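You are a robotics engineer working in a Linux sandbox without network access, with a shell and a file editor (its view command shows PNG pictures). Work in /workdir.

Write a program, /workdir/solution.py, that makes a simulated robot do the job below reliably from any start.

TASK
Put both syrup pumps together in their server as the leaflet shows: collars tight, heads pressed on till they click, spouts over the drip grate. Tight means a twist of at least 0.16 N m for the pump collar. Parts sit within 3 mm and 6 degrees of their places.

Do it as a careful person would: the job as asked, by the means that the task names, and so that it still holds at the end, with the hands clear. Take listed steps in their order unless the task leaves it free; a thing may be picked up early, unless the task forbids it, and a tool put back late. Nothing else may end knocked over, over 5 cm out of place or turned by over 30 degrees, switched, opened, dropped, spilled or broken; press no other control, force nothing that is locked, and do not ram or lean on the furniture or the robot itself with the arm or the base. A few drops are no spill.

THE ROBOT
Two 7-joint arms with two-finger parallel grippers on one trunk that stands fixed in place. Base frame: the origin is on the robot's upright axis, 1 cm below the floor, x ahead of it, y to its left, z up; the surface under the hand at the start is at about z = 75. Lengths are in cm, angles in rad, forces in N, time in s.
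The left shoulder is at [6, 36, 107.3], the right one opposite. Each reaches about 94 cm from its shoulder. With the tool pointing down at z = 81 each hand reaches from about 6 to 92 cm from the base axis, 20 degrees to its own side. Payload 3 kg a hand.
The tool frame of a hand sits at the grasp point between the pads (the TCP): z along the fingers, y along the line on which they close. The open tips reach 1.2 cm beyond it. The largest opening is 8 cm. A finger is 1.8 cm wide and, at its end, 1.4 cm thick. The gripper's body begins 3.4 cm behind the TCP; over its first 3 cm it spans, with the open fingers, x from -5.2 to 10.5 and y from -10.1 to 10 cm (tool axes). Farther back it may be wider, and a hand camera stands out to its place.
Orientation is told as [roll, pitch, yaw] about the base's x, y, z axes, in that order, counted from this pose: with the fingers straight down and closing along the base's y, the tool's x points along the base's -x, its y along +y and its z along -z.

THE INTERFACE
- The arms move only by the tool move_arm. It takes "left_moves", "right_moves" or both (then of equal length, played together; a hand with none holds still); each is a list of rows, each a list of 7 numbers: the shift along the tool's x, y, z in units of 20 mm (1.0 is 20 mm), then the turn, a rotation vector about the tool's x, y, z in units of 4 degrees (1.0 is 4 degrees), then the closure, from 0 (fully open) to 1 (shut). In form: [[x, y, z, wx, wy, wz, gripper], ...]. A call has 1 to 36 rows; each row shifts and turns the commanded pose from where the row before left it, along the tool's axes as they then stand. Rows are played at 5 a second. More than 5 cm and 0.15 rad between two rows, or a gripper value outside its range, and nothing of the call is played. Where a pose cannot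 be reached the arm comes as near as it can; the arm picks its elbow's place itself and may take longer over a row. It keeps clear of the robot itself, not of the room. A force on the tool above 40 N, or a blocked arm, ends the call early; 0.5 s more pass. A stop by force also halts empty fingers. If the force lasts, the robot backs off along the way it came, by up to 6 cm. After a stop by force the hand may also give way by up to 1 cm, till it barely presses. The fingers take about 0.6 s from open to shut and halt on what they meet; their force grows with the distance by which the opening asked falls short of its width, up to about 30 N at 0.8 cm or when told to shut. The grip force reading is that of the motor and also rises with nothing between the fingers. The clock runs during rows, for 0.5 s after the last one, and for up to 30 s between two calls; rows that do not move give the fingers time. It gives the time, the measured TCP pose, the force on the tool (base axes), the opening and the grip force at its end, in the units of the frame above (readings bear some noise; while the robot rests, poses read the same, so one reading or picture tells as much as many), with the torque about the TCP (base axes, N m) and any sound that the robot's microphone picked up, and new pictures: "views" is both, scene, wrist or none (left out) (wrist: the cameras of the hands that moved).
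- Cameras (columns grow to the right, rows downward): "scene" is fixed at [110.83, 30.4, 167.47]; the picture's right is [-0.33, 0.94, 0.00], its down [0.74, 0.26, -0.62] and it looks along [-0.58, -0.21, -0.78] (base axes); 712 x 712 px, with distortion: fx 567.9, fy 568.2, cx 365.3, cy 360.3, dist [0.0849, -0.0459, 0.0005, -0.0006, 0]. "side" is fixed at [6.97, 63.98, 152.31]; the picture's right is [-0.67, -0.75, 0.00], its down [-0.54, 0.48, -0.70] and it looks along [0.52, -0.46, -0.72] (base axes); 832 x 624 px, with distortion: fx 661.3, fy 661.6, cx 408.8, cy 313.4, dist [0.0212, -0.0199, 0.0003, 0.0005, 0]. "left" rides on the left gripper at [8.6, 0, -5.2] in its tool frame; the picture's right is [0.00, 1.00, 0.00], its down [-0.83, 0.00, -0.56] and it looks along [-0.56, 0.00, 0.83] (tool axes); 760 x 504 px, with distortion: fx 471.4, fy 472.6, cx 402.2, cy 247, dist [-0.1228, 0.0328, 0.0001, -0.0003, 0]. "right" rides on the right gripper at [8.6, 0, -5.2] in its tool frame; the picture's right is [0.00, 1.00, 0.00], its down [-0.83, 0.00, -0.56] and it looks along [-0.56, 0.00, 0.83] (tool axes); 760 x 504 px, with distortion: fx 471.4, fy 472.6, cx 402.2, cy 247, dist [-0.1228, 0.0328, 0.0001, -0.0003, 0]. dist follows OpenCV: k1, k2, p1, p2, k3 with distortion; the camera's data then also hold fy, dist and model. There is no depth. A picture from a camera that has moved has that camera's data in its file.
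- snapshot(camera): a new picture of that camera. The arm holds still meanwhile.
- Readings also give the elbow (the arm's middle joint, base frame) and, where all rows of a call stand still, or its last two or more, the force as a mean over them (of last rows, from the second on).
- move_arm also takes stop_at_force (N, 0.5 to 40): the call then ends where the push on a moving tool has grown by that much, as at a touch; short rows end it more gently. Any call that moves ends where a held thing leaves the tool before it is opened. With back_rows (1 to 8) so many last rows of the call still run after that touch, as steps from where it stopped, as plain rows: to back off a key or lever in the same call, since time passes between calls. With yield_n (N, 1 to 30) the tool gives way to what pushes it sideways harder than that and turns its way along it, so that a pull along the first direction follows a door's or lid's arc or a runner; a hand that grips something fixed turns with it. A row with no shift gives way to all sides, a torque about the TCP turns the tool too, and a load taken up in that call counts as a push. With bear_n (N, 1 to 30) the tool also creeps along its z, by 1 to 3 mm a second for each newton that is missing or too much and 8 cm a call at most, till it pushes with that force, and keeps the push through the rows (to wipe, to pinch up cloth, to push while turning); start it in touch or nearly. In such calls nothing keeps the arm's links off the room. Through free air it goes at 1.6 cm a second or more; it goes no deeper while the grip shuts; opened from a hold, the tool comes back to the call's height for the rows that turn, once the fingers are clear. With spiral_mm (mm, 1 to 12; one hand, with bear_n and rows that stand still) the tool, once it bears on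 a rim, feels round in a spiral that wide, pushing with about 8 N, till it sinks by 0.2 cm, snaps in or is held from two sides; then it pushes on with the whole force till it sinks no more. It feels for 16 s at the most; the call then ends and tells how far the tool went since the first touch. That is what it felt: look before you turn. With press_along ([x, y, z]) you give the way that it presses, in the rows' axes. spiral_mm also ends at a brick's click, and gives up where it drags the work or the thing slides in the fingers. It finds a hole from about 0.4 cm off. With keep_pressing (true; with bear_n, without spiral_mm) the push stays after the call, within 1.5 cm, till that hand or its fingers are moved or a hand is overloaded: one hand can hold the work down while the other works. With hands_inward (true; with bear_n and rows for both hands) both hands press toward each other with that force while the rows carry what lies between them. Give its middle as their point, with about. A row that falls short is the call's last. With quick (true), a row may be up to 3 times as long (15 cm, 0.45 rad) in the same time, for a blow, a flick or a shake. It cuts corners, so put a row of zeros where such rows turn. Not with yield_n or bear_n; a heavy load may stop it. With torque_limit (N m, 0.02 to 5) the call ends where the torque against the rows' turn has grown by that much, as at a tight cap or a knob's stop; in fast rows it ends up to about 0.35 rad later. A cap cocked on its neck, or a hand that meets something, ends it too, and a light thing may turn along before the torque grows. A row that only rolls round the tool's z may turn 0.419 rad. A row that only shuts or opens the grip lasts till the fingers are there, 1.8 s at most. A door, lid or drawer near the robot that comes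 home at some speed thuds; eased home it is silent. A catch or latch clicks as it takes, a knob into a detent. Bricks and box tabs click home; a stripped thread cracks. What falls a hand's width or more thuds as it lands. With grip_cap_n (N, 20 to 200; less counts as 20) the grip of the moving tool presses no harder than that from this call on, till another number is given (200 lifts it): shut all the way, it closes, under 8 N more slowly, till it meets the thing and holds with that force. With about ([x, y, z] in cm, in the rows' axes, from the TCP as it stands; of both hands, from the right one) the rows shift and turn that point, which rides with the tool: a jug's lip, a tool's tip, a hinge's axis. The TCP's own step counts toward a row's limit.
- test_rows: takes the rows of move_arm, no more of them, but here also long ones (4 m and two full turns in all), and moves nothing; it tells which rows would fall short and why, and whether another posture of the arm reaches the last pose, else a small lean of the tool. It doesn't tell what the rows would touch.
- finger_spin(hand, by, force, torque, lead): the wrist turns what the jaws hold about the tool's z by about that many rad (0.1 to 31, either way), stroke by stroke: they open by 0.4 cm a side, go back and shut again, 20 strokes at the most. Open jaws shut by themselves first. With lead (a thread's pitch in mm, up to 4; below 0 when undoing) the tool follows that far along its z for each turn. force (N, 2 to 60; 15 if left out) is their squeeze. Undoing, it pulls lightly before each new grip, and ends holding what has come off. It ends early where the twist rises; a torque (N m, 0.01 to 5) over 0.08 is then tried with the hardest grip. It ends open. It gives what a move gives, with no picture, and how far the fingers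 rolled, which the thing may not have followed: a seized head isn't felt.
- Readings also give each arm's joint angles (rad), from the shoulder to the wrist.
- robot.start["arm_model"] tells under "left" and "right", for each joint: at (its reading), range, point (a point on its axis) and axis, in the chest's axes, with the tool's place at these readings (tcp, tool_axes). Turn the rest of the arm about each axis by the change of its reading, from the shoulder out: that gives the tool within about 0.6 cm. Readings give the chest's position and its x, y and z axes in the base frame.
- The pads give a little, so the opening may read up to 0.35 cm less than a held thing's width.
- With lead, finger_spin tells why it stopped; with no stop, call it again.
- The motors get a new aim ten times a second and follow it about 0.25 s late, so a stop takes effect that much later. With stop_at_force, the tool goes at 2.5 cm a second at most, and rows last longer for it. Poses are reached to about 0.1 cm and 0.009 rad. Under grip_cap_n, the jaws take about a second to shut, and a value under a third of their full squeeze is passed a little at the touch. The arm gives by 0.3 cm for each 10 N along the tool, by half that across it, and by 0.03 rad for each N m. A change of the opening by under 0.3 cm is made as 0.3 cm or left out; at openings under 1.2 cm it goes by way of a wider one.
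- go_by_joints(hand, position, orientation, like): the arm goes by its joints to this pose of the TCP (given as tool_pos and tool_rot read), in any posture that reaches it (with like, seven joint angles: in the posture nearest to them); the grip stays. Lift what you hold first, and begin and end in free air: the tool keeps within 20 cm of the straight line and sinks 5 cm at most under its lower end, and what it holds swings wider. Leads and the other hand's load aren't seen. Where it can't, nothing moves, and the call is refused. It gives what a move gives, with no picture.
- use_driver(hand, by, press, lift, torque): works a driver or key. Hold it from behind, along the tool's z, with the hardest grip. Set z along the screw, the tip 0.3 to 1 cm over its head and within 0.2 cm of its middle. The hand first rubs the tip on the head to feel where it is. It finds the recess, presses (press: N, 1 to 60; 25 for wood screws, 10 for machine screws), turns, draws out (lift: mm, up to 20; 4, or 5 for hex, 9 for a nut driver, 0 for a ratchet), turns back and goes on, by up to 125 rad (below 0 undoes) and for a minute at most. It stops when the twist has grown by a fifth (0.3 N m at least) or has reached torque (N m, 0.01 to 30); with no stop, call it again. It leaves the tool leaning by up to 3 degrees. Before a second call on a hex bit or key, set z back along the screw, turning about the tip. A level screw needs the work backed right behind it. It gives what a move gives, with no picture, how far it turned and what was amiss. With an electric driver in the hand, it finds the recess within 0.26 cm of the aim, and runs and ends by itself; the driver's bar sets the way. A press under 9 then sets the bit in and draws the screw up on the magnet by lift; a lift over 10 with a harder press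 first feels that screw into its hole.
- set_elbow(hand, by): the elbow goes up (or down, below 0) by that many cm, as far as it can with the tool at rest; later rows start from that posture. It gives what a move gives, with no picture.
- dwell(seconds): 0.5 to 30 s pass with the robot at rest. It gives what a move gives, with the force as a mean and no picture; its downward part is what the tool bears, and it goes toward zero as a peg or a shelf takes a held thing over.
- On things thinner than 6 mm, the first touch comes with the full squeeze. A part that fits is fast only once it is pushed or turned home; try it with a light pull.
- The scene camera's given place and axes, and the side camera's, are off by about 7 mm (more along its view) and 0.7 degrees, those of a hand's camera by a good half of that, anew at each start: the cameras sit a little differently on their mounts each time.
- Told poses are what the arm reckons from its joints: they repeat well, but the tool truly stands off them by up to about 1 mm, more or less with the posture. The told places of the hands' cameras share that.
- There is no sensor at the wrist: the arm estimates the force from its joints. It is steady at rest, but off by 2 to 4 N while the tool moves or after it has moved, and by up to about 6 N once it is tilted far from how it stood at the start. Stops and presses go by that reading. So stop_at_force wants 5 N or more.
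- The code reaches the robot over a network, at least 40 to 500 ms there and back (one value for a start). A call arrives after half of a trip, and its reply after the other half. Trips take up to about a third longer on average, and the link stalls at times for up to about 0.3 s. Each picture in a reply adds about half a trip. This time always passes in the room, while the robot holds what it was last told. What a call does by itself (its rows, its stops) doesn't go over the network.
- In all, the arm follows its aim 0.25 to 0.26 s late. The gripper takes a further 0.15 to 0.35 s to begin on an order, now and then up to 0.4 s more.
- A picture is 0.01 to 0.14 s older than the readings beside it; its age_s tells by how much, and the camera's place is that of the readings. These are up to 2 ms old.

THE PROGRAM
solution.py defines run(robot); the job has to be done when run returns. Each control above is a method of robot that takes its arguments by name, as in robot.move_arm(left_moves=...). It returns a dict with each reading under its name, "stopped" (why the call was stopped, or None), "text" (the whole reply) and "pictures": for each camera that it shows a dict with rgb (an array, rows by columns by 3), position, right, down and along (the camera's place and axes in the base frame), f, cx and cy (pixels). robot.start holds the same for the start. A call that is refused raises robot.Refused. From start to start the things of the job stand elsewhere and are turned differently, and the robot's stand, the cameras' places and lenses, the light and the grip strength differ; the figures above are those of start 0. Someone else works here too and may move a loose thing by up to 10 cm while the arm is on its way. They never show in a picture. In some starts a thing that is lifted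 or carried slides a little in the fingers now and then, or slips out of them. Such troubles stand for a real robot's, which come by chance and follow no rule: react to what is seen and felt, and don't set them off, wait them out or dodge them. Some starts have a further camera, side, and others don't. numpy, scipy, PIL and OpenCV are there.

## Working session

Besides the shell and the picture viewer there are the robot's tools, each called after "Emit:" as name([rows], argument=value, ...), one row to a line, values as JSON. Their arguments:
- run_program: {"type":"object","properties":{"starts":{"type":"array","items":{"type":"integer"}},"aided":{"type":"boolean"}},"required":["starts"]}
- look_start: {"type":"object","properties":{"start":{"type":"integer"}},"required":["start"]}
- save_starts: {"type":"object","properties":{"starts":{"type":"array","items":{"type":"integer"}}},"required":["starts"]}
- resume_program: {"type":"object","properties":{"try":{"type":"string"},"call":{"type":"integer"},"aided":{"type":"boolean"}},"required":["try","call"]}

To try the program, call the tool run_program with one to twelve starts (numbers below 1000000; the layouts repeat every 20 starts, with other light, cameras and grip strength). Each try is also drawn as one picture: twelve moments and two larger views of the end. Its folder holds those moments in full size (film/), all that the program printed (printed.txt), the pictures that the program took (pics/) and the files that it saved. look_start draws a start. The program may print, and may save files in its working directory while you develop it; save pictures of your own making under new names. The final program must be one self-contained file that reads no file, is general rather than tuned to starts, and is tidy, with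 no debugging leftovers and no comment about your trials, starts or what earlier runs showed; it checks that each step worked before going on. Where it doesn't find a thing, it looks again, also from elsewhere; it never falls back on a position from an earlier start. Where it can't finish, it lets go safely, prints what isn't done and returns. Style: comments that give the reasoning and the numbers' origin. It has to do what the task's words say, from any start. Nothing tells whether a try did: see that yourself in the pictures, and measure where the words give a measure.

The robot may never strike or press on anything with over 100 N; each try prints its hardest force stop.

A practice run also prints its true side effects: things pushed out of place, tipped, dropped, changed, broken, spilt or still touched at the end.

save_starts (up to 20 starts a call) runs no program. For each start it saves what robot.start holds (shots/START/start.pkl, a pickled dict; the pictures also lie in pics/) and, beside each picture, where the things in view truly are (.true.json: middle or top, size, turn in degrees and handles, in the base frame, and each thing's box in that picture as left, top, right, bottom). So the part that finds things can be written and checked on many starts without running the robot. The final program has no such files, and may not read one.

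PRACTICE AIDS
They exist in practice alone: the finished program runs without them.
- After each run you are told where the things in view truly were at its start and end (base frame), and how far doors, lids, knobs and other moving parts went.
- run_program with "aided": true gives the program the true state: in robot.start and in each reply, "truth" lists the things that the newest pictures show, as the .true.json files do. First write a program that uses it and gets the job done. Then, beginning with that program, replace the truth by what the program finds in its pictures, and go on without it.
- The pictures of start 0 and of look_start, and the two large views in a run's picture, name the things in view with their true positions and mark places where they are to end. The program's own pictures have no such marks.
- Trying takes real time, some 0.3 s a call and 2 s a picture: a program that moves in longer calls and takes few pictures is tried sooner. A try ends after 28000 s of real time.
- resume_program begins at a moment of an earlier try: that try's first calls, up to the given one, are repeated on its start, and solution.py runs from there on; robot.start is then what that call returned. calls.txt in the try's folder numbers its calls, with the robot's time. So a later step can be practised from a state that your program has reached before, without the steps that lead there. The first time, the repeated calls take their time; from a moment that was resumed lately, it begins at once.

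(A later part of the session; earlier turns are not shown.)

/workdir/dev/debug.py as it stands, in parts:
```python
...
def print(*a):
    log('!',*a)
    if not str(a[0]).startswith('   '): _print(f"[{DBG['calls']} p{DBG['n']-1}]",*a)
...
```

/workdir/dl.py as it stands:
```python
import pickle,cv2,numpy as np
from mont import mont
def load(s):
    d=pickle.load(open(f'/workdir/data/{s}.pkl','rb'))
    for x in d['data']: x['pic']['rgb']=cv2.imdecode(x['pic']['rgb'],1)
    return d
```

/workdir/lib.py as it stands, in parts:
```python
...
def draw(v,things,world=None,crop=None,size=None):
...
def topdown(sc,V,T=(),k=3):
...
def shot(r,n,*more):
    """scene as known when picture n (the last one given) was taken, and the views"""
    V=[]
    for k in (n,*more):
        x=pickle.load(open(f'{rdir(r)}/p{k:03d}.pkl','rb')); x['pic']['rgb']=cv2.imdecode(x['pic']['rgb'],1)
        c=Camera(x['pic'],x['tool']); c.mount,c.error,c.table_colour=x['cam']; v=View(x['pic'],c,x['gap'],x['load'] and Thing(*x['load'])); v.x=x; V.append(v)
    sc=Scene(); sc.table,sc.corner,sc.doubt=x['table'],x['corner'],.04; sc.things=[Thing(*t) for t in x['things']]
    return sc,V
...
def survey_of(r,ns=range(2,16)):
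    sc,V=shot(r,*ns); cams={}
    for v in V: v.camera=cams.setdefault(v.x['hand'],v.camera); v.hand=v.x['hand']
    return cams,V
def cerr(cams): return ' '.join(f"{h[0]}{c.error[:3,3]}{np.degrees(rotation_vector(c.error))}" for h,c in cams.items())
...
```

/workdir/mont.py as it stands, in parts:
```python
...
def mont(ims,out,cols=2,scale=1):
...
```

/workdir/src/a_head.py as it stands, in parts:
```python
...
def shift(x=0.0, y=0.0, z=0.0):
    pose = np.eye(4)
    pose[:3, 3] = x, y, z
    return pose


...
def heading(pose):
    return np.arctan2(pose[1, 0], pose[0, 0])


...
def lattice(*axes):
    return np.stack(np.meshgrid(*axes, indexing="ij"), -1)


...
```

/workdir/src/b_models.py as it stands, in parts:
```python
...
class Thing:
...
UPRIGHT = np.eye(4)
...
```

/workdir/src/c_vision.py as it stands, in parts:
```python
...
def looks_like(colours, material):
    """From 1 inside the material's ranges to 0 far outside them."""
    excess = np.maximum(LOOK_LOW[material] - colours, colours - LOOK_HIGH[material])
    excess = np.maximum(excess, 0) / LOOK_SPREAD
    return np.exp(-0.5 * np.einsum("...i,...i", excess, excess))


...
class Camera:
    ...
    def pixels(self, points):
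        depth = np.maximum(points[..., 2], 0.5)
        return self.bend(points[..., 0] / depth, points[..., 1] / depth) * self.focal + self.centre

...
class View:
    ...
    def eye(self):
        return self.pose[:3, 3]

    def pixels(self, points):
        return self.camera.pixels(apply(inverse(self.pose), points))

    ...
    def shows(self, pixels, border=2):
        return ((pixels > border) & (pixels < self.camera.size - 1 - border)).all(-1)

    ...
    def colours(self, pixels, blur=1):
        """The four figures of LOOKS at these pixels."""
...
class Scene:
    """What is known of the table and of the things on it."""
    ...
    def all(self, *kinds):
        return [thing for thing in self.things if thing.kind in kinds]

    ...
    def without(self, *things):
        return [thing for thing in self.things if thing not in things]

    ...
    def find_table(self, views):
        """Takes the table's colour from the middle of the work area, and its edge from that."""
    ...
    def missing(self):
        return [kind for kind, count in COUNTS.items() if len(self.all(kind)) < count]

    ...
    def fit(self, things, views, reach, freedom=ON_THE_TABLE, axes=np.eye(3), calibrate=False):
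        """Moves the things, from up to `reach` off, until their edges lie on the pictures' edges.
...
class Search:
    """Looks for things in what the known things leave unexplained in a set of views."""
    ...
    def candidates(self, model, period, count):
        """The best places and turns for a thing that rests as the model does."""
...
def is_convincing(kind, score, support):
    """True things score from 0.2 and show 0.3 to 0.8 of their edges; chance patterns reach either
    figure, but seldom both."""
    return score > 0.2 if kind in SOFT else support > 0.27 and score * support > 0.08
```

```bash
cd /workdir; cat src/a_head.py src/b_models.py src/d_space.py
```

```text
"""Puts both syrup pumps together in their server, in the order of the leaflet:
grate, barrels, balls, springs, plungers, collars, heads.

Every thing is a small model of boxes, cylinders and balls. The same models are
fitted to the hand cameras' pictures and drawn into a height map, against which
every grip and path is planned. Lengths are in cm, angles in rad, forces in N.
"""
import itertools
from dataclasses import dataclass
from functools import cache, cached_property, partial

import cv2
import numpy as np
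from scipy import ndimage
from scipy.spatial.transform import Rotation


class Failed(Exception):
    """A step did not work; the text says what was seen or felt."""


class Stuck(Failed):
    """The arm did not get where it was sent."""


class Lost(Failed):
    """A needed thing was looked for everywhere, so there is no use in trying again."""


# --------------------------------------------------------------------- poses

X, Y, Z = np.eye(3)
# The tool's axes at zero roll, pitch and yaw.
FINGERS_DOWN = np.diag([-1.0, 1.0, -1.0, 1.0])


def shift(x=0.0, y=0.0, z=0.0):
    pose = np.eye(4)
    pose[:3, 3] = x, y, z
    return pose


def turn(vector):
    pose = np.eye(4)
    pose[:3, :3] = Rotation.from_rotvec(vector).as_matrix()
    return pose


def inverse(pose):
    return np.linalg.inv(pose)


def apply(pose, points):
    """Points moved by one pose, or by each of a stack of poses."""
    return points @ np.swapaxes(pose[..., :3, :3], -1, -2) + pose[..., None, :3, 3]


def rotation_vector(pose):
    return Rotation.from_matrix(pose[..., :3, :3]).as_rotvec()


def angle_between(first, second):
    return norm(rotation_vector(inverse(first) @ second))


def heading(pose):
    return np.arctan2(pose[1, 0], pose[0, 0])


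def norm(vectors):
    return np.linalg.norm(vectors, axis=-1)


def unit(vectors):
    return vectors / (norm(vectors)[..., None] + 1e-12)


def wrap(angle, period=2 * np.pi):
    return (angle + period / 2) % period - period / 2


def tool_pose(position, yaw, lean=0.0):
    """A positive lean brings the wrist out along the yaw and the camera up."""
    return shift(*position) @ turn(Z * yaw) @ turn(Y * lean) @ FINGERS_DOWN


def raised(pose, height):
    return shift(z=height) @ pose


def straight(start, end, step, angle_step=0.13):
    """Evenly spaced poses after start, up to end."""
    move = end[:3, 3] - start[:3, 3]
    spin = rotation_vector(inverse(start) @ end)
    count = int(np.ceil(max(norm(move) / step, norm(spin) / angle_step, 1)))
    return [shift(*move * f) @ start @ turn(spin * f) for f in np.arange(1, count + 1) / count]


def spaced(low, high, step):
    return np.linspace(low, high, int(np.ceil((high - low) / step - 1e-9)) + 1)


def lattice(*axes):
    return np.stack(np.meshgrid(*axes, indexing="ij"), -1)


def circle(count):
    angles = np.arange(count) * 2 * np.pi / count
    return np.c_[np.cos(angles), np.sin(angles), np.zeros(count)]


# -------------------------------------------------------------------- models

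(TABLE, WHITE, BLACK, STEEL, MIRROR, HOLE, HOLLOW, SHADE, RED, LABEL, BLUE, PEG, COIL, SHINE, PAPER,
 FOOD, ANYTHING, ROBOT) = range(18)


class Solid:
    """A convex body about the origin of its frame; faces across z have the material `cap`."""

    def __init__(self, frame, half, cap, side=None):
        self.frame, self.half = frame, np.array(half, float)
        self.cap, self.side = cap, cap if side is None else side
        self.corners = lattice(*[(-h, h) for h in self.half]).reshape(-1, 3)

    def moved(self, pose):
        return type(self)(pose @ self.frame, self.half, self.cap, self.side)

    def slab(self, axis, origin, rays):
        slope = np.where(abs(rays[:, axis]) < 1e-9, 1e-9, rays[:, axis])
        middle, half = -origin[..., axis] / slope, self.half[axis] / abs(slope)
        return middle - half, middle + half

    def round_span(self, origin, rays):
        a, b = (rays ** 2).sum(-1) + 1e-12, (rays * origin).sum(-1)
        square = b * b - a * ((origin ** 2).sum(-1) - self.half[0] ** 2)
        root = np.where(square > 0, np.sqrt(abs(square)), -np.inf)
        return (-b - root) / a, (-b + root) / a

    def hit(self, origin, rays):
        """How far along each ray the body begins (inf for a miss), and its material there."""
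        side_in, side_out = self.side_span(origin, rays)
        cap_in, cap_out = self.slab(2, origin, rays)
        enter = np.maximum(side_in, cap_in)
        met = (enter < np.minimum(side_out, cap_out)) & (enter > 0)
        return np.where(met, enter, np.inf), np.where(cap_in > side_in, self.cap, self.side)


class Box(Solid):
    def side_span(self, origin, rays):
        (x_in, x_out), (y_in, y_out) = self.slab(0, origin, rays), self.slab(1, origin, rays)
        return np.maximum(x_in, y_in), np.minimum(x_out, y_out)

    def edges(self, eye, step):
        """Points on the lines that can show as edges, and their directions."""
        points, directions = [], []
        for axis in range(3):
            count = int(2 * self.half[axis] / step)
            axes = [(-h, h) if h > 0.02 else (h,) for h in self.half]
            axes[axis] = (np.arange(count) - (count - 1) / 2) * step
            points.append(lattice(*axes).reshape(-1, 3))
            directions.append(np.tile(np.eye(3)[axis], (len(points[-1]), 1)))
        return np.vstack(points), np.vstack(directions)

    def skin(self, step):
        points = lattice(*[spaced(-h, h, step) for h in self.half]).reshape(-1, 3)
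        return points[(abs(points) > self.half - 1e-6).any(1)]


class Cylinder(Solid):
    def side_span(self, origin, rays):
        return self.round_span(origin[..., :2], rays[:, :2])

    def rim(self, step):
        return circle(max(12, int(2 * np.pi * self.half[0] / step)))

    def edges(self, eye, step):
        radius, _, half = self.half
        rim = self.rim(step)
        ends = (-half, half) if half > 0.02 else (half,)
        points = [rim * radius + Z * end for end in ends]
        directions = [np.cross(Z, rim) for _ in ends]
        if norm(eye[:2]) > radius:
            count = int(2 * half / step)
            line = np.outer((np.arange(count) - (count - 1) / 2) * step, Z)
            for sign in (-1, 1):
                angle = np.arctan2(eye[1], eye[0]) + sign * np.arccos(radius / norm(eye[:2]))
                points.append(line + radius * np.array([np.cos(angle), np.sin(angle), 0]))
                directions.append(np.tile(Z, (count, 1)))
        return np.vstack(points), np.vstack(directions)

    def skin(self, step):
        radius, _, half = self.half
        rim = self.rim(step) * radius
        return np.vstack([rim + Z * z for z in spaced(-half, half, step)]
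                         + [rim[::2] / 2 + Z * z for z in (-half, half)])


class Ball(Solid):
    def side_span(self, origin, rays):
        return self.round_span(origin, rays)

    def edges(self, eye, step):
        across = unit(np.cross(eye, X + 0.1 * Y))
        rim = circle(16) @ [across, np.cross(unit(eye), across), unit(eye)]
        return rim * self.half[0], np.cross(unit(eye), rim)

    def skin(self, step):
        return unit(Box.skin(self, step)) * self.half[0]


def box(x, y, z, cap, side=None, frame=np.eye(4)):
    spans = np.array([x, y, z], float)
    return Box(frame @ shift(*spans.mean(1)), np.ptp(spans, axis=1) / 2, cap, side)


def cylinder(radius, low, high, cap, side=None, frame=np.eye(4)):
    return Cylinder(frame @ shift(z=(low + high) / 2), (radius, radius, (high - low) / 2),
                    cap, side)


# All sizes are measured on the parts themselves. Each frame has its origin under the part
# as it stands upright. The server's front, and so the spouts, face its -y. Holes are drawn
# as thin dark patches. Steel that faces up mirrors the bright ceiling (STEEL), upright steel
# mirrors the table (MIRROR).
TABLE_DEPTH, WORK_WIDTH = 70, 115
WELLS = ((-5.6, 3.7), (5.6, 3.7))
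SERVER_TOP = 11.2
RECESS_Y, RECESS_FLOOR, TRAY_RIM, GRATE_TOP = -5.9, 0.9, 1.6, 2.7
PEG_TOP = 2.0
SHAPES = {
    "server": [box((-11.8, 11.8), (-2.3, 9.7), (0, SERVER_TOP), STEEL, MIRROR),
               box((-11.8, 11.8), (-9.7, -2.3), (0, TRAY_RIM), BLACK),
               box((-11.0, 11.0), (-2.32, -2.3), (2.7, 10.3), LABEL)]
    + [box((x - 3.8, x + 3.8), (y - 3.8, y + 3.8), (SERVER_TOP, SERVER_TOP + 0.01), HOLE)
       for x, y in WELLS],
    "grate": [box((-10, 10), (-2.8, 2.8), (0, 1.8), STEEL, MIRROR)],
    "barrel": [cylinder(2.7, 0, 0.4, WHITE), cylinder(1.7, 0.4, 11.6, WHITE),
               box((-3.65, 3.65), (-3.65, 3.65), (8.7, 9.45), BLACK),
               box((-4.4, 4.4), (-4.4, 4.4), (9.45, 9.8), BLACK),
               cylinder(1.25, 11.6, 11.61, SHADE)],
    # Of the 1.6 cm ball only the part that mirrors the ceiling stands out. By the law of
    # reflection that looks like a ball of 0.7 times its size, 0.37 radii above its middle.
    "ball": [Ball(shift(z=1.09), (0.56, 0.56, 0.56), SHINE)],
    "spring": [cylinder(1.12, 0, 4.5, COIL)],
    "plunger": [cylinder(0.95, 0, 0.3, WHITE), cylinder(1.2, 0.3, 2.8, WHITE),
                cylinder(0.7, 2.8, 8.65, MIRROR), cylinder(0.6, 8.65, 8.8, STEEL)],
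    "collar": [cylinder(2.3, 0, 2.2, STEEL, MIRROR), cylinder(0.75, 2.2, 2.21, HOLE),
               cylinder(1.8, -0.01, 0, HOLLOW)],
    "head": [cylinder(1.7, 0, 2.8, RED),
             cylinder(0.46, 1.5, 9.6, RED, frame=shift(z=1.8) @ turn(X * np.pi / 2)),
             cylinder(0.45, 0, 1.8, RED, frame=shift(y=-9.55))],
    "board": [box((-8, 8), (-10, 10), (0, 0.8), BLUE)]
    + [cylinder(radius, 0.8, top, BLUE, PEG, shift(x, y)) for x in (-4, 4)
       for y, radius, top in ((6.8, 1.65, PEG_TOP), (-0.2, 0.75, PEG_TOP), (-6.8, 0.9, 1.1))],
    "leaflet": [box((-21, 21), (0, 30.5), (-0.03, 0), PAPER,
                    frame=shift(y=-9.6, z=0.1) @ turn(X * np.pi / 3)),
                box((-21, 21), (-9.5, 9.65), (0, 0.03), PAPER)],
    "waffle": [box((-4.1, 4.1), (-2.75, 2.75), (0, 2.2), FOOD),
               box((0.2, 3.7), (-2.3, 2.3), (2.2, 2.21), PAPER)],
    "cup": [cylinder(2.7, 0, 3.4, FOOD)],
    # From the table's near left corner: whatever shows past the edges of the work place, and a
    # block as high as a leaflet round what stands at the back of the next one.
    "floor": [box(x, y, (-0.01, 0), ANYTHING) for x, y in (
        ((-150, 0), (-250, 0)), ((TABLE_DEPTH, 250), (-250, 0)), ((-150, 250), (0, 150)),
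        ((0, TABLE_DEPTH), (-250, -WORK_WIDTH)))],
    "neighbour": [box((40, TABLE_DEPTH), (-WORK_WIDTH - 40, -WORK_WIDTH), (0, 27), ANYTHING)],
}
SURROUNDINGS = ("floor", "neighbour")
# How many there are of each, in the order of the search: large and plain things first.
COUNTS = {"board": 1, "server": 1, "leaflet": 1, "grate": 1, "barrel": 2, "head": 2, "cup": 1,
          "waffle": 1, "collar": 2, "plunger": 2, "spring": 2, "ball": 2}
SHARP_EDGED = ("board", "server", "grate", "barrel", "collar")
FAINT = ("spring", "ball")  # bright wire and a mirror show little of their outlines
SOFT = ("waffle", "cup")  # known by their colour alone

# The hand in the tool's frame, measured on pictures of one hand taken by the other: body,
# the block on its back, camera, camera strut, wrist.
PALM = 3.45
FINGER_TIP = 1.2
HAND = [box((-2.0, 2.0), (-10.2, 10.2), (-6.0, -PALM), ROBOT),
        box((-2.7, 2.7), (-10.4, 10.4), (-15.0, -6.0), ROBOT),
        box((-5.2, -2.0), (-1.6, 1.6), (-8.2, -4.5), ROBOT),
        box((-1.35, 1.35), (-1.35, 1.35), (-2.6, 0), ROBOT,
            frame=shift(8.65, 0, -5.3) @ turn(Y * -0.596)),
        box((2.7, 8.5), (-0.5, 0.5), (-9.8, -7.2), ROBOT),
        cylinder(4.6, -29.0, -11.0, WHITE)]
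# The camera's frame (picture right, picture down, view) in the tool's frame, as told.
CAMERA = shift(8.68, 0, -5.2) @ turn(Y * -0.597) @ turn(Z * np.pi / 2)


def fingers(gap, margin=0.0):
    """The finger's end and its knuckle on either side of this opening."""
    frames = [turn(Z * angle) @ shift(y=gap / 2) for angle in (0, np.pi)]
    return [Box(solid.frame, solid.half + margin, ROBOT) for frame in frames for solid in (
        box((-0.9, 0.9), (0, 1.45), (-0.8, FINGER_TIP), ROBOT, frame=frame),
        box((-1.05, 1.05), (0.9, 2.7), (-PALM, -0.8), ROBOT, frame=frame))]


@dataclass(eq=False)
class Thing:
    kind: str
    pose: np.ndarray
    solids: list = None
    fitted: tuple = None  # once a part sits in the server: its place there

    def __post_init__(self):
        self.solids = self.solids or SHAPES[self.kind]

    @property
    def position(self):
        return self.pose[:3, 3]

    @property
    def lies(self):
        return abs(self.pose[2, 2]) < 0.7

    @cached_property
    def bounds(self):
        corners = np.vstack([apply(s.frame, s.corners) for s in self.solids])
        return np.array([corners.min(0), corners.max(0)])

    @property
    def middle(self):
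        return apply(self.pose, self.bounds).mean(0)

    @property
    def core(self):
        """The middle of its own axis."""
        return apply(self.pose, Z * self.bounds[1, 2] / 2)[0]

    @property
    def foot(self):
        """Points on its underside."""
        points = apply(self.pose, skin(self.solids, 0.45))
        return points[points[:, 2] < points[:, 2].min() + 0.2]

    @cached_property
    def radius(self):
        return norm(np.ptp(self.bounds, axis=0)) / 2


def skin(solids, step):
    return np.vstack([apply(solid.frame, solid.skin(step)) for solid in solids])


def cast(things, origin, rays):
    """For each unit ray: distance, material and index of the first thing that it meets."""
    depth = np.full(len(rays), np.inf)
    material, owner = np.full(len(rays), TABLE), np.full(len(rays), -1)
    origin = np.broadcast_to(origin, rays.shape)
    for index, thing in enumerate(things):
        offset = thing.middle - origin
        miss = np.einsum("ij,ij->i", offset, offset) - np.einsum("ij,ij->i", offset, rays) ** 2
        close = np.flatnonzero(miss < thing.radius ** 2)
        if len(close) == 0:
            continue
        starts, ways = origin[close], rays[close]
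        for solid in thing.solids:
            frame = thing.pose @ solid.frame
            axes = frame[:3, :3]
            distance, face = solid.hit((starts - frame[:3, 3]) @ axes, ways @ axes)
            if solid.cap == STEEL and thing.lies:  # then it is the side that faces up
                face = np.where(face == STEEL, solid.side, STEEL)
            nearer = distance < depth[close]
            won = close[nearer]
            depth[won], material[won], owner[won] = distance[nearer], face[nearer], index
    return depth, material, owner


def lying(kind, tilt, roll=0.0):
    """The part rolled about y, tipped about x and set down on the ground at the origin."""
    tipped = Thing(kind, turn(X * tilt) @ turn(Y * roll))
    return shift(*-tipped.core[:2], -tipped.foot[:, 2].min()) @ tipped.pose


# The ways a thing can rest, each with the turn about the vertical after which it looks the
# same (0 for a round thing). The tilts follow from the widths of the two ends.
UPRIGHT = np.eye(4)
RESTS = {kind: [(UPRIGHT, 2 * np.pi)] for kind in SHAPES} | {
    "grate": [(UPRIGHT, np.pi)],
    "barrel": [(UPRIGHT, np.pi / 2), (lying("barrel", 1.39), 2 * np.pi)],
    "ball": [(UPRIGHT, 0)],
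    "spring": [(UPRIGHT, 0), (lying("spring", np.pi / 2), np.pi)],
    "plunger": [(UPRIGHT, 0), (lying("plunger", 1.655), 2 * np.pi)],
    "collar": [(UPRIGHT, 0), (lying("collar", np.pi / 2), 2 * np.pi), (lying("collar", np.pi), 0)],
    "head": [(rest, 2 * np.pi) for rest in (
        UPRIGHT, lying("head", 0.13, np.pi / 2), lying("head", 0.13, -np.pi / 2),
        lying("head", 0.03, np.pi))],
    "cup": [(UPRIGHT, 0)],
}
# ---------------------------------------------------------------- free space

class HeightMap:
    """The tops of the known things. What lies above it can also be reached from straight above."""

    CELL = 0.2
    CORNER = np.array([-10.0, -100.0])
    CELLS = (700, 1000)

    def __init__(self, things, table, ceiling=None):
        self.table = table
        self.tops = np.full(self.CELLS, ceiling or -np.inf, np.float32)
        self.grown = {}
        for thing in things:
            outline = apply(thing.pose, lattice(*thing.bounds.T).reshape(-1, 3))
            (i0, j0), (i1, j1) = self.cell(outline.min(0)), self.cell(outline.max(0))
            cells = lattice(np.arange(i0, i1 + 1), np.arange(j0, j1 + 1)).reshape(-1, 2)
            sky = np.c_[self.CORNER + cells * self.CELL, np.full(len(cells), 200.0)]
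            depth = cast([thing], sky, np.tile(-Z, (len(cells), 1)))[0]
            self.tops[tuple(cells.T)] = np.maximum(self.tops[tuple(cells.T)], 200 - depth)

    def cell(self, points):
        index = np.rint((points[..., :2] - self.CORNER) / self.CELL).astype(int)
        return tuple(np.clip(index[..., k], 0, self.CELLS[k] - 1) for k in (0, 1))

    def height(self, points, margin=0.0):
        """The highest top within `margin` of each point; -inf over the bare table."""
        if margin not in self.grown:
            size = 2 * round(margin / self.CELL) + 1
            disc = cv2.getStructuringElement(cv2.MORPH_ELLIPSE, (size, size))
            self.grown[margin] = cv2.dilate(self.tops, disc)
        return self.grown[margin][self.cell(points)]

    def lift_needed(self, clouds, margin):
        """How far each cloud of points has to rise to keep `margin` from every thing."""
        return (self.height(clouds, margin) + margin - clouds[..., 2]).max(-1)

    def is_clear(self, clouds, margin):
        return self.lift_needed(clouds, margin).max() <= 0

    def clearance(self, clouds, over_table):
        """The room that each cloud has, in steps up to 2.4 cm; -1 where it meets something."""
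        room = np.full(len(clouds), -1.0)
        alive = np.flatnonzero(clouds[..., 2].min(-1) > self.table + over_table)
        for margin in (0.0, 0.2, 0.4, 0.8, 1.4, 2.4):
            alive = alive[self.lift_needed(clouds[alive], margin) <= 0]
            room[alive] = margin
        return room
```

```bash
cd /workdir; cat src/e_arm.py; cat dev/debug.py; cat build.py; cat lg.sh
```

```text
# ---------------------------------------------------------------------- arms

class Chain:
    """An arm's joints, from the robot's own arm model."""

    def __init__(self, start, hand):
        model = start["arm_model"][hand]
        chest = shift(*start["chest position"])
        chest[:3, :3] = np.transpose(start["chest axes"])
        self.at, self.range = np.array(model["at"]), np.array(model["range"])
        self.points = apply(chest, np.array(model["point"]))
        self.axes = unit(np.array(model["axis"]) @ chest[:3, :3].T)
        tool = shift(*model["tcp"])
        tool[:3, :3] = np.transpose(model["tool_axes"])
        self.tool = chest @ tool
        self.shoulder = self.points[0]
        # The two arms are mirror images: their joints count the other way round.
        self.sense = np.sign(self.axes[0, 2])
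        self.barred = []  # postures that the robot would not take

    def forward(self, joints):
        """Tool poses, and each joint's point and axis, for a stack of postures."""
        frame = np.tile(np.eye(4), (len(joints), 1, 1))
        link, points, axes = frame.copy(), [], []
        for point, axis, angle in zip(self.points, self.axes, (joints - self.at).T):
            points.append(frame[:, :3, :3] @ point + frame[:, :3, 3])
            axes.append(frame[:, :3, :3] @ axis)
            link[:, :3, :3] = Rotation.from_rotvec(np.outer(angle, axis)).as_matrix()
            link[:, :3, 3] = point - link[:, :3, :3] @ point
            frame = frame @ link
        return frame @ self.tool, np.stack(points, 1), np.stack(axes, 1)

    def polar(self, poses):
        """Radius and bearing from the shoulder, height, swing (2) and twist of each pose.

        The twist is counted on the branch that the last joint can take, so that a straight
        line in these figures never winds that joint through its stop.
        """
        offset = poses[:, :3, 3] - self.shoulder
        bearing = np.arctan2(offset[:, 1], offset[:, 0])
        along = poses[:, :3, 2]
        swing = unit(np.cross(-Z, along)) * np.arccos(np.clip(-along[:, 2:], -1, 1))
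        heading = Rotation.from_rotvec(-swing).apply(-poses[:, :3, 0])
        centre = bearing - self.sense * self.range[6].mean()
        twist = centre + wrap(np.arctan2(heading[:, 1], heading[:, 0]) - centre)
        return np.c_[norm(offset[:, :2]), bearing, poses[:, 2, 3], swing[:, :2], twist]

    def from_polar(self, figures):
        radius, bearing, height, swing_x, swing_y, twist = figures.T
        poses = np.tile(np.eye(4), (len(figures), 1, 1))
        poses[:, :3, :3] = (Rotation.from_rotvec(np.c_[swing_x, swing_y, 0 * twist])
                            * Rotation.from_rotvec(np.outer(twist, Z))).as_matrix()
        poses[:, :3, 3] = np.c_[self.shoulder[0] + radius * np.cos(bearing),
                                self.shoulder[1] + radius * np.sin(bearing), height]
        return poses @ FINGERS_DOWN

    def solve(self, poses):
        """Elbow-up postures for the poses, and the angle each keeps from its nearest limit."""
        goal = self.polar(poses)
        joints = np.tile([0, 0.1, 0, 2.0, 0, 1.04, 0], (len(poses), 1))
        joints[:, 0] = self.sense * goal[:, 1]
        joints[:, 6] = self.sense * (goal[:, 1] - goal[:, 5])
        begin = self.polar(self.forward(joints)[0])
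        begin[:, 5] = goal[:, 5]
        for share in (0.2, 0.4, 0.6, 0.8, 1, 1, 1, 1):
            aim = self.from_polar(begin + share * (goal - begin))
            tool, points, axes = self.forward(joints)
            # Lengths are taken in units of 30 cm, so that they weigh like angles.
            error = np.c_[(aim - tool)[:, :3, 3] / 30, rotation_vector(aim @ inverse(tool))]
            rates = np.concatenate([np.cross(axes, tool[:, None, :3, 3] - points) / 30, axes], 2)
            rates[:, 2] = 0  # the upper arm's roll stays at zero: the elbow points up
            normal = rates @ rates.transpose(0, 2, 1) + 1e-3 * np.eye(7)
            joints += np.linalg.solve(normal, rates @ error[..., None])[..., 0].clip(-0.6, 0.6)
        slack = np.minimum(joints - self.range[:, 0], self.range[:, 1] - joints).min(1)
        # The arm is straight at an elbow reading of 0.47, and the wrist at a reading of 0.
        slack = np.minimum(slack, np.minimum(joints[:, 3] - 0.55, joints[:, 5] - 0.05))
        # The robot keeps the wrist 29 cm from the other shoulder's joint (here 10 cm count as
        # 1 rad), and a hand 9 cm from the axis of its own shoulder and 15 cm from the other's.
        slack = np.minimum(slack, (norm(points[:, 5] - self.points[1] * (1, -1, 1)) - 29) / 10)
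        hand = apply(poses, hand_skin(6))[..., :2]
        near = [norm(hand - self.shoulder[:2] * (1, mirror)).min(1) < room
                for mirror, room in ((1, 9), (-1, 15))]
        near += [abs(joints - barred).max(1) < 0.3 for barred in self.barred]
        slack = np.where(np.any(near, 0), np.minimum(slack, 0), slack)
        return joints, np.where(norm(error) < 0.01, slack, -1.0)

    def forearm(self, joints):
        """Points on the underside of wrist joint and forearm, whose plate bulges to one side."""
        _, points, axes = self.forward(joints)
        wrist, back = points[:, 5], unit(points[:, 3] - points[:, 5])
        bulge = axes[:, 5] * self.sense * 7.0
        centres = np.stack([wrist, wrist + bulge, wrist + back * 9, wrist + back * 9 + bulge,
                            wrist + back * 18], 1)
        shell = Ball(np.eye(4), (6.5,) * 3, WHITE).skin(3.3)
        return (centres[:, :, None] + shell[shell[:, 2] <= 0]).reshape(len(joints), -1, 3)


@cache
def hand_skin(step):
    return np.vstack([skin(HAND[:-1], step), skin(HAND[-1:], 2 * step)])


@cache
def finger_skin(opening):
    return skin(fingers(opening), 0.45)


# The force reading is off by up to 4 N in motion, so a touch has to be firmer than that.
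TOUCH = 7


class Arm:
    """One arm: its readings, the pose it was last told, its camera and what it holds."""

    def __init__(self, robot, hand, readings):
        self.robot, self.hand, self.readings = robot, hand, readings
        self.side = 1 if hand == "left" else -1
        self.chain = Chain(readings, hand)
        self.camera = Camera(self.picture(), self.pose)
        self.aim = self.pose
        self.opening = min(self.gap, 8.0)
        self.load = None  # the held part, with its pose in the tool's frame
        self.heard = ""
        self.hindered = []  # poses on the way to which the hand met something

    def reading(self, name):
        return np.array(self.readings[f"{self.hand}_{name}"], float)

    @property
    def pose(self):
        spin = Rotation.from_euler("xyz", self.reading("tool_rot")).as_rotvec()
        return shift(*self.reading("tool_pos")) @ turn(spin) @ FINGERS_DOWN

    @property
    def gap(self):
        return float(self.reading("finger_gap"))

    def twist_about(self, point):
        """The torque on the tool about the vertical through the point, in N m."""
        lever = (self.pose[:3, 3] - point) / 100
        return (self.reading("ft_torque") + np.cross(lever, self.reading("force")))[2]

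    def picture(self):
        return self.robot.snapshot(camera=self.hand)["pictures"][self.hand]

    def view(self):
        # A picture is up to 0.14 s older than its pose, so the arm has to come to rest first.
        self.command(self.robot.dwell, self.aim, seconds=0.6)
        return View(self.picture(), self.camera, self.gap, self.load)

    def spans(self, width):
        """The pads give, so the opening reads up to 0.35 cm less than a held part's width."""
        return -0.45 < self.gap - width < 0.3

    @property
    def has_lost_load(self):
        return self.load and not self.spans(width_of(self.load.kind, self.load.pose))

    def command(self, control, aim, **arguments):
        """Makes one call that should end at the aim; returns why it didn't, or None."""
        try:
            reply = control(**arguments)
        except self.robot.Refused as refusal:
            return f"the robot refused ({refusal})"
        self.readings.update(reply)
        self.heard += str(reply.get("heard") or "")
        # Under its largest loads the arm gives by 1 cm and 0.03 rad.
        short = norm((aim - self.pose)[:3, 3]) > 1.2 or angle_between(aim, self.pose) > 0.04
        trouble = reply["stopped"] or ("the arm fell short" if short else None)
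        self.aim = self.pose if trouble else aim
        if self.has_lost_load:
            raise Failed(f"the {self.load.kind} is no longer between the fingers")
        return trouble

    def play(self, poses, **options):
        """Runs through the poses; returns why the arm stopped early, or None."""
        for first in range(0, len(poses), 36):
            chunk = poses[first:first + 36]
            steps = inverse(np.array([self.aim, *chunk[:-1]])) @ np.array(chunk)
            rows = np.c_[steps[:, :3, 3] / 2, np.degrees(rotation_vector(steps)) / 4,
                         np.full(len(steps), 1 - self.opening / 8)]
            options[f"{self.hand}_moves"] = rows.tolist()
            if trouble := self.command(self.robot.move_arm, chunk[-1], **options):
                return trouble
        return None

    def follow(self, poses):
        """Runs through poses in free air. A posture that the arm misses is not planned again."""
        if trouble := self.play(poses):
            self.chain.barred.append(self.chain.solve(poses[-1][None])[0][0])
            raise Failed(trouble) if "force" in trouble else Stuck(trouble)

    def move(self, goal, step=3.0):
        self.aim = self.pose
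        self.follow(straight(self.aim, goal, step))

    def feel(self, goal, step=0.2, force=TOUCH):
        """Goes toward the goal until it meets something; returns the way that is left.

        The stop acts 0.25 s late: at 0.2 cm a row that is 0.25 cm, or 8 N more. The force
        reading can jump by itself, so only a stop that comes again on the spot is a touch.
        """
        onward, left = unit((goal - self.aim)[:3, 3]), np.inf
        while True:
            stopped = self.play(straight(self.aim, goal, step), stop_at_force=force)
            before, left = left, (goal - self.pose)[:3, 3] @ onward
            if stopped:  # the robot's own aim stays on the line, however the tool has given way
                self.aim = shift(*-onward * left) @ goal
            if not stopped or left < 0.2 or left > before - 0.3:
                return left

    def descend(self, goal):
        if self.feel(goal, 0.5) > 0.5:
            self.hindered.append(goal)
            raise Failed(f"the {self.hand} hand met something on its way down")

    def bear_down(self, force, **options):
        """Presses straight down for 5 s, then eases off."""
        down = (-self.aim[2, :3]).tolist()
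        self.play([self.aim] * 25, bear_n=force, press_along=down, **options)
        if self.reading("force")[2] > TOUCH:
            self.play([self.aim] * 5, bear_n=4, press_along=down)
        self.aim = self.pose

    def set_opening(self, opening, **options):
        self.opening = opening
        self.play([self.aim] * 2, **options)

    def let_go(self):
        self.load = None
        self.set_opening(min(self.gap + SPARE_OPENING, 8.0))

    def body(self, poses):
        """Coarse points on hand, fingers and load."""
        points = [hand_skin(1.8), skin(fingers(max(self.gap, self.opening)), 0.9)]
        if self.load:
            points.append(apply(self.load.pose, skin(self.load.solids, 1.8)))
        return apply(poses, np.vstack(points))

    def plan_swing(self, goal, space):
        """The lowest clear way by the joints from above here to above the goal:
        the lift at the start and the postures at both ends."""
        lifts = np.arange(0.0, 40, 2)
        ends = []
        for pose, least in ((self.aim, -0.1), (goal, 0)):
            poses = np.array([raised(pose, lift) for lift in lifts])
            joints, slack = self.chain.solve(poses)
            usable = (slack > least) & (space.lift_needed(self.body(poses), 2.4) <= 0)
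            ends.append(list(zip(lifts[usable], joints[usable])))
        for (lift, first), (_, last) in sorted(itertools.product(*ends),
                                               key=lambda pair: pair[0][0] + pair[1][0]):
            joints = np.linspace(first, last, 3 + int(abs(last - first).max() / 0.05))
            if (space.is_clear(self.body(self.chain.forward(joints)[0]), 2.0)
                    and space.is_clear(self.chain.forearm(joints), 0.4)):
                return lift, first, last
        raise Failed("the arm finds no clear way")

    def swing(self, first, last):
        """From one posture to the next. Near the other arm go_by_joints refuses ways that rows
        can still take."""
        count = 2 + int(abs(last - first).max() / 0.03)
        poses = self.chain.forward(np.linspace(first, last, count))[0]
        angles = Rotation.from_matrix((poses[-1] @ FINGERS_DOWN)[:3, :3]).as_euler("xyz")
        if self.command(self.robot.go_by_joints, poses[-1], hand=self.hand, like=last.tolist(),
                        position=poses[-1, :3, 3].tolist(), orientation=angles.tolist()):
            nearest = norm((poses - self.aim).reshape(count, -1)).argmin()
            self.follow(straight(self.aim, poses[nearest], 3) + [*poses[nearest:]])

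    def travel(self, goal, space):
        """Straight up, across and straight down. The way across goes by the joints, because
        over long rows the elbow drifts into postures that run into the joints' limits."""
        lift, first, last = self.plan_swing(goal, space)
        if lift:
            self.move(raised(self.aim, lift))
        # Steps of 1 rad at most keep the tool within the 20 cm that go_by_joints allows.
        postures = np.linspace(first, last, 2 + int(abs(last - first)[:4].max()))
        for pair in itertools.pairwise(postures):
            self.swing(*pair)
        if norm((goal - self.aim)[:3, 3]) > 0.5:
            self.move(goal)




# ---- debugging wrappers (never part of the final file)
import pickle,time,traceback
np.set_printoptions(precision=2,suppress=True,linewidth=200)
DBG=dict(truth=[],n=0,calls=0,job=None)
def _kind(t): return {'syrup server':'server','drip grate':'grate','valve ball':'ball','drying board':'board','wrapped waffle':'waffle','applesauce cup':'cup'}.get(t['name'],t['name'].replace('pump ',''))
def _true(th):
    c=[t for t in DBG['truth'] if _kind(t)==th.kind]
    if not c: return None,None
    m=th.middle if th.kind!='ball' else th.position+Z*.8
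    t=min(c,key=lambda t:norm(m-t['centre'])); return m-t['centre'],t
def _e(th,axes=np.eye(3)):
    e,t=_true(th)
    if t is None: return '-'
    per=RESTS[th.kind][0][1]; a=np.degrees(wrap(heading(th.pose)-np.radians(t['yaw']),per)) if per else 0
    return f"{e@axes} a{a:.1f} t{t['tilt']}/{np.degrees(np.arccos(min(1,th.pose[2,2]))):.0f}"
def log(*a): open('log.txt','a').write(f"[{DBG['calls']} p{DBG['n']-1}] "+' '.join(map(str,a))+'\n')
_print=print
def print(*a):
    log('!',*a)
    if not str(a[0]).startswith('   '): _print(f"[{DBG['calls']} p{DBG['n']-1}]",*a)
def wrap_(cls,name):
    def deco(f):
        old=getattr(cls,name); setattr(cls,name,lambda self,*a,**k:f(old,self,*a,**k))
    return deco
@wrap_(Arm,'picture')
def _(old,self):
    r=self.robot.snapshot(camera=self.hand); DBG['truth']=r.get('truth') or []; p=r['pictures'][self.hand]; j=DBG['job']; DBG['calls']+=1
    if j:
        q=dict(p); q['rgb']=cv2.imencode('.png',p['rgb'])[1]; sc=j.scene
        pickle.dump(dict(pic=q,truth=DBG['truth'],hand=self.hand,tool=self.pose,gap=self.gap,load=self.load and (self.load.kind,self.load.pose),cam=(self.camera.mount,self.camera.error,self.camera.table_colour),table=sc.table,corner=sc.corner,things=[(t.kind,t.pose,None,t.fitted) for t in sc.things],extra=getattr(sc,'extra',None)),open(f"p{DBG['n']:03d}.pkl",'wb'))
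    DBG['n']+=1
    return p
@wrap_(Arm,'command')
def _(old,self,control,aim,**k):
    DBG['calls']+=1; h0=self.heard; t='EXC'
    try:
        t=old(self,control,aim,**k); return t
    finally:
        o={a:b for a,b in k.items() if a in('stop_at_force','bear_n','torque_limit','grip_cap_n')}
        if t or o or self.heard!=h0: log('  .',self.hand[0],'J' if 'like' in k else '',*[f'{a[:4]}{b}' for a,b in o.items()],'z',round(self.pose[2,3]-DBG['job'].scene.table,2),'off',(self.pose-aim)[:3,3],'F',self.reading('force'),'gap',self.gap,self.heard[len(h0):],(t or '')[:150] if 'was asked' not in (t or '') and 'amount asked' not in (t or '') or DBG.get('full') else 'STOP'+t[14:17]+'/'+str(len(k[self.hand+'_moves'])),self.reading('joint angles') if t and 'short' in t else '')
@wrap_(Handling,'pick')
def _(old,self,part,arm,pose):
    log('pick',part.kind,arm.hand,part.position,'lean',lean_of(pose).round(1),'lies'*int(part.lies)); old(self,part,arm,pose); log('picked',part.kind,_e(part,arm.pose[:3,:3]),arm.reading('grip_force'))
@wrap_(Handling,'measure_load')
def _(old,self,arm,view):
    A=view.tool[:3,:3]; e0=_e(view.in_hand[-1],A); u=old(self,arm,view); log('load',arm.load.kind,u and round(u,2),e0,'->',_e(view.in_hand[-1],A)); return u
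@wrap_(Job,'measure_server')
def _(old,self,views,place):
    old(self,views,place); A=views[-1].tool[:3,:3]; log('server',_e(self.scene.server,A),*[_e(b,A) for b in self.fitted(place,'barrel')],round(self.scene.support([self.scene.server],views),2))
@wrap_(Job,'inspect')
def _(old,self,part,*a):
    r=old(self,part,*a); e,t=_true(part); log('inspect',part.kind,r[:3,3],rotation_vector(r),_e(part,self.scene.server.pose[:3,:3]),t and np.array(t['foot_top_z'])-self.scene.table); return r
@wrap_(Job,'press')
def _(old,self,part,*a):
    r=old(self,part,*a); log('press',part.kind,round(r,2)); return r
@wrap_(Job,'finish_grate')
def _(old,self,part):
    try: old(self,part)
    finally: e,t=_true(part); log('grate',_e(part,self.scene.server.pose[:3,:3]),t and np.array(t['foot_top_z'])-self.scene.table)
@wrap_(Handling,'put_down')
def _(old,self,arm,*a): log('put_down',arm.load.kind); old(self,arm,*a)
@wrap_(Job,'complete')
def _(old,self,kind,place):
    sc=self.scene; log('=====',kind,place,self.arms[0].readings['clock'])
    pickle.dump(dict(table=sc.table,corner=sc.corner,things=[(t.kind,t.pose,None,t.fitted) for t in sc.things],cams=[(a.camera.error,a.camera.table_colour,a.opening,a in self.parked) for a in self.arms],step=(kind,place)),open(f"state{DBG['calls']}.pkl",'wb'))
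    if DBG.get('skip') and DBG['skip']!=(kind,place): return
    DBG['skip']=None
    if kind==UNTIL: raise Failed('until')
    old(self,kind,place)
@wrap_(Bench,'find_everything')
def _(old,self):
    DBG['job']=self
    if RESUME:
        r=pickle.loads(RESUME); sc=self.scene; sc.table,sc.corner,sc.doubt=r['table'],r['corner'],.04; sc.things=[Thing(*t) for t in r['things']]; DBG['skip']=r['step']
        for a,(e,c,o,p) in zip(self.arms,r['cams']):
            a.camera.error,a.camera.table_colour,a.opening=e,c,o
            if p: self.parked.add(a)
    else: old(self)
    log('table',self.scene.table)
@wrap_(Handling,'seek')
def _(old,self,thing):
    n=DBG['n']
    try: old(self,thing); log('found',thing.kind,f'p{n}',thing.middle-Z*self.scene.table,_e(thing))
    except Lost: log('LOST',thing.kind,f'p{n}'); raise
@wrap_(Handling,'push')
def _(old,self,thing,arm,path): log('push',thing.kind,arm.hand,(path[-1]-path[0])[:3,3],lean_of(path[0]).round(1)); old(self,thing,arm,path)
@wrap_(Job,'turn_collar')
def _(old,self,*a): r=old(self,*a); log('twist',round(r,2)); return r
@wrap_(Job,'locate_grate')
def _(old,self,*a): r=old(self,*a); log('rest',r[:3,3]); return r
import glob,sys
# build.py final | build.py [until=kind] [resume=statefile] [extra=file]
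s=''.join(open(f).read() for f in sorted(glob.glob('/workdir/src/*.py')))
if 'final' not in sys.argv:
    o=dict(a.split('=') for a in sys.argv[1:])
    s+=f"\nUNTIL={o.get('until')!r}\nRESUME={open(o['resume'],'rb').read() if 'resume' in o else None!r}\n"+open('/workdir/dev/debug.py').read()+(open(o['extra']).read() if 'extra' in o else '')
open('/workdir/solution.py','w').write(s); compile(s,'s','exec')
#!/bin/bash
# lg.sh run start pattern
grep -h -E "${3:-.}" /workdir/runs/$1_start$2/log.txt | sed 's/  */ /g' | cut -c1-${4:-170}
```

```bash
cd /workdir; cat > t63.py <<'E'
from lib import *
for ns in (range(2,16),range(16,30),range(30,44)):
    sc,V=shot('041_101',*ns,43); c={v.x['hand']:v.camera for v in shot('041_101',22,43)[1]}; V=V[:-1]
    for v in V: v.camera=c[v.x['hand']]
    print([(t.kind,t.position) for t in sc.all('ball')], sc.missing(), cerr(c))
    sc.things=sc.without(*sc.all('ball'))
    S=Search(sc,V)
    for score,th in S.candidates(Thing('ball',UPRIGHT),0,6):
        s=sc.fit([th],V,.58+th.radius/12); print(round(score,2),round(s,2),th.position,'OK'*bool(is_convincing('ball',score,s)))
B=[Thing('ball',shift(31.4,-5.4,sc.table+.8)),Thing('ball',shift(35.2,-11.2,sc.table+.8))]
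mid=Thing('grate',shift(33.3,-8.3,sc.table))
ims=[draw(v,[],sc.things,mid,400) for v in V if v.shows(v.pixels(mid.middle))[0]]
mont(ims,'v/a.png',4,1)
E
python3 t63.py 2>&1 | cut -c1-220; ./lg.sh 041 104 'passed its limit' 260
```

```text
[] ['board', 'server', 'grate', 'barrel', 'cup', 'collar', 'plunger', 'spring', 'ball'] l[-0.07  0.05  0.2 ][0.08 0.37 0.26] r[0. 0. 0.][0. 0. 0.]
0.26 0.15 [71.87 60.17 73.04] 
0.23 0.04 [96.53 -0.62 73.04] 
0.22 0.03 [102.91  44.18  73.04] 
0.2 0.07 [109.98 -44.    73.04] 
0.2 0.24 [93.83  0.79 73.04] 
0.2 0.19 [ 92.66 -51.42  73.04] 
[] ['board', 'server', 'grate', 'barrel', 'cup', 'collar', 'plunger', 'spring', 'ball'] l[-0.07  0.05  0.2 ][0.08 0.37 0.26] r[0. 0. 0.][0. 0. 0.]
0.25 0.09 [110.09 -11.68  73.04] 
0.23 0.26 [93.86  2.79 73.04] 
0.22 0.02 [97.15 50.01 73.04] 
0.21 0.14 [ 92.8  -51.38  73.04] 
0.2 0.11 [72.84 59.87 73.04] 
0.19 0.31 [86.81 -1.86 73.04] 
[] ['board', 'server', 'grate', 'barrel', 'cup', 'collar', 'plunger', 'spring', 'ball'] l[-0.07  0.05  0.2 ][0.08 0.37 0.26] r[0. 0. 0.][0. 0. 0.]
0.22 0.13 [69.3  60.01 73.04] 
0.22 0.06 [106.12  -7.61  73.04] 
0.21 0.19 [93.82  1.71 73.04] 
0.21 0.12 [71.67 60.31 73.04] 
0.21 0.36 [86.64 -0.6  73.04] 
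0.21 0.07 [ 96.06 -40.1   73.04] 
[620 p97] . l grip200 z 2.0 off [ 0.01 -0.08 0.04] F [-1.3 -1.2 -0.2] gap 3.33 stopped in row 1 (left hand): the force on the tool passed its limit at 40 N (the readings are from after the stop); the commanded pose is now the mea 
```

View /workdir/v/a.png

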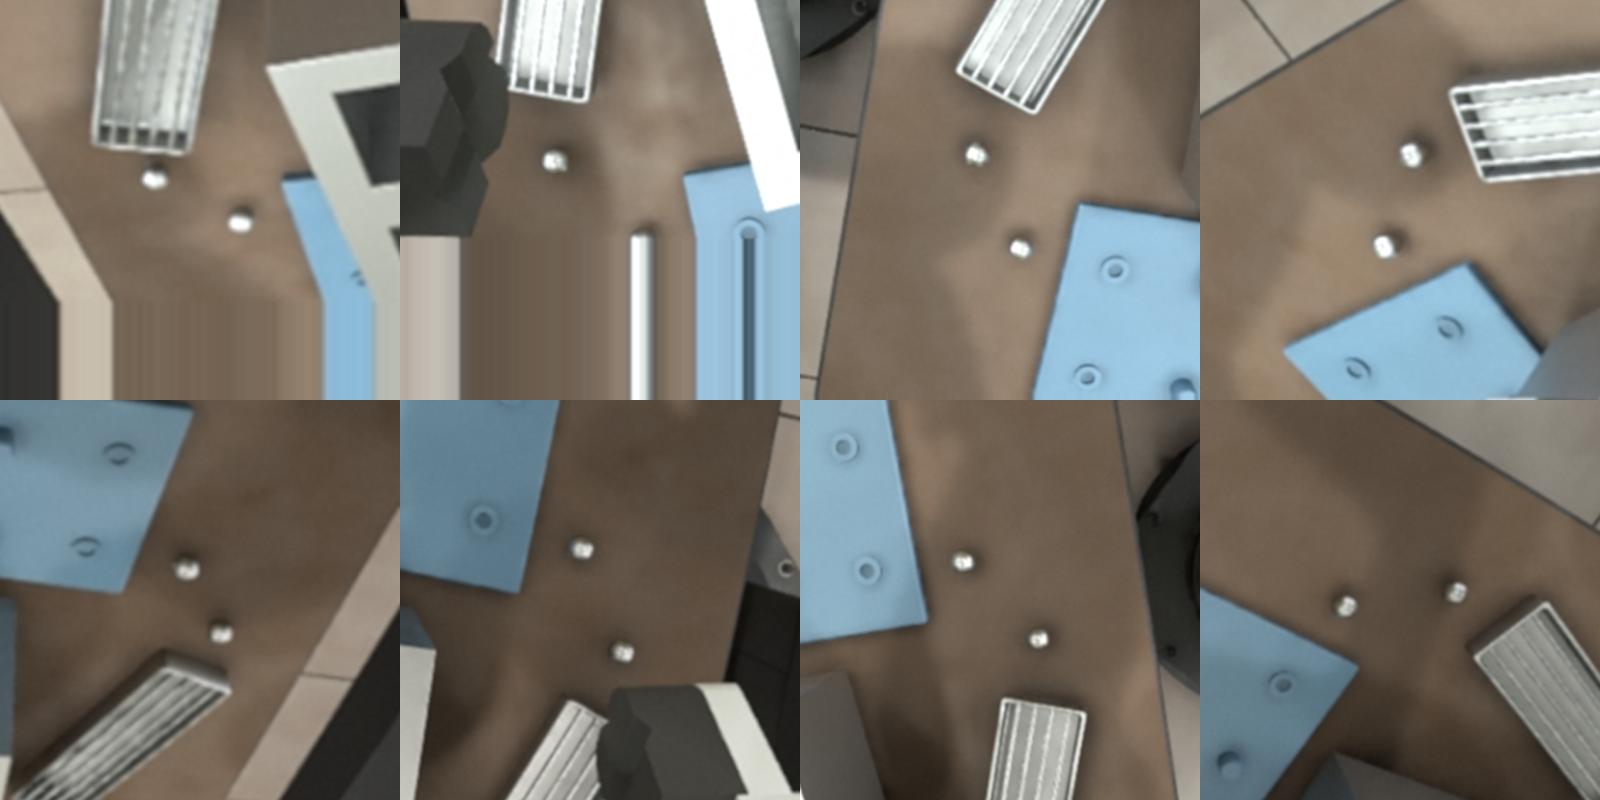

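```bash
cd /workdir; cat > t64.py <<'E'
from lib import *
import sys
r=sys.argv[1]
cams,V=survey_of(r)
for c in cams.values(): c.error=np.eye(4); c.table_colour=np.zeros(4,np.float32)
sc=Scene(); sc.find_table(V)
print(sc.corner[:2,3],heading(sc.corner),[c.table_colour for c in cams.values()])
a=topdown(sc,V)
G=lattice(np.arange(120,5,-1/3),np.arange(80,-90,-1/3),[sc.table])[:,:,0]
ims=[a]
for h in cams:
    W=[v for v in V if v.hand==h]
    seen=sum(v.shows(v.pixels(G)) for v in W); brown=sum(v.shows(v.pixels(G))*looks_like(v.colours(v.pixels(G)),TABLE) for v in W)
    ims.append(cv2.cvtColor((255*brown/(seen+.01)).astype(np.uint8),cv2.COLOR_GRAY2BGR))
mont(ims,'v/a.png',3,1)
mont([v.rgb[...,::-1].copy() for v in V],'v/b.png',4,.5)
E
python3 t64.py 041_101 2>&1 | cut -c1-220
```

```text
[45.01 50.94] 0.3900000000000007 [array([ 4.89,  0.24, -0.02,  0.  ], dtype=float32), array([ 4.71,  0.29, -0.03,  0.  ], dtype=float32)]
```

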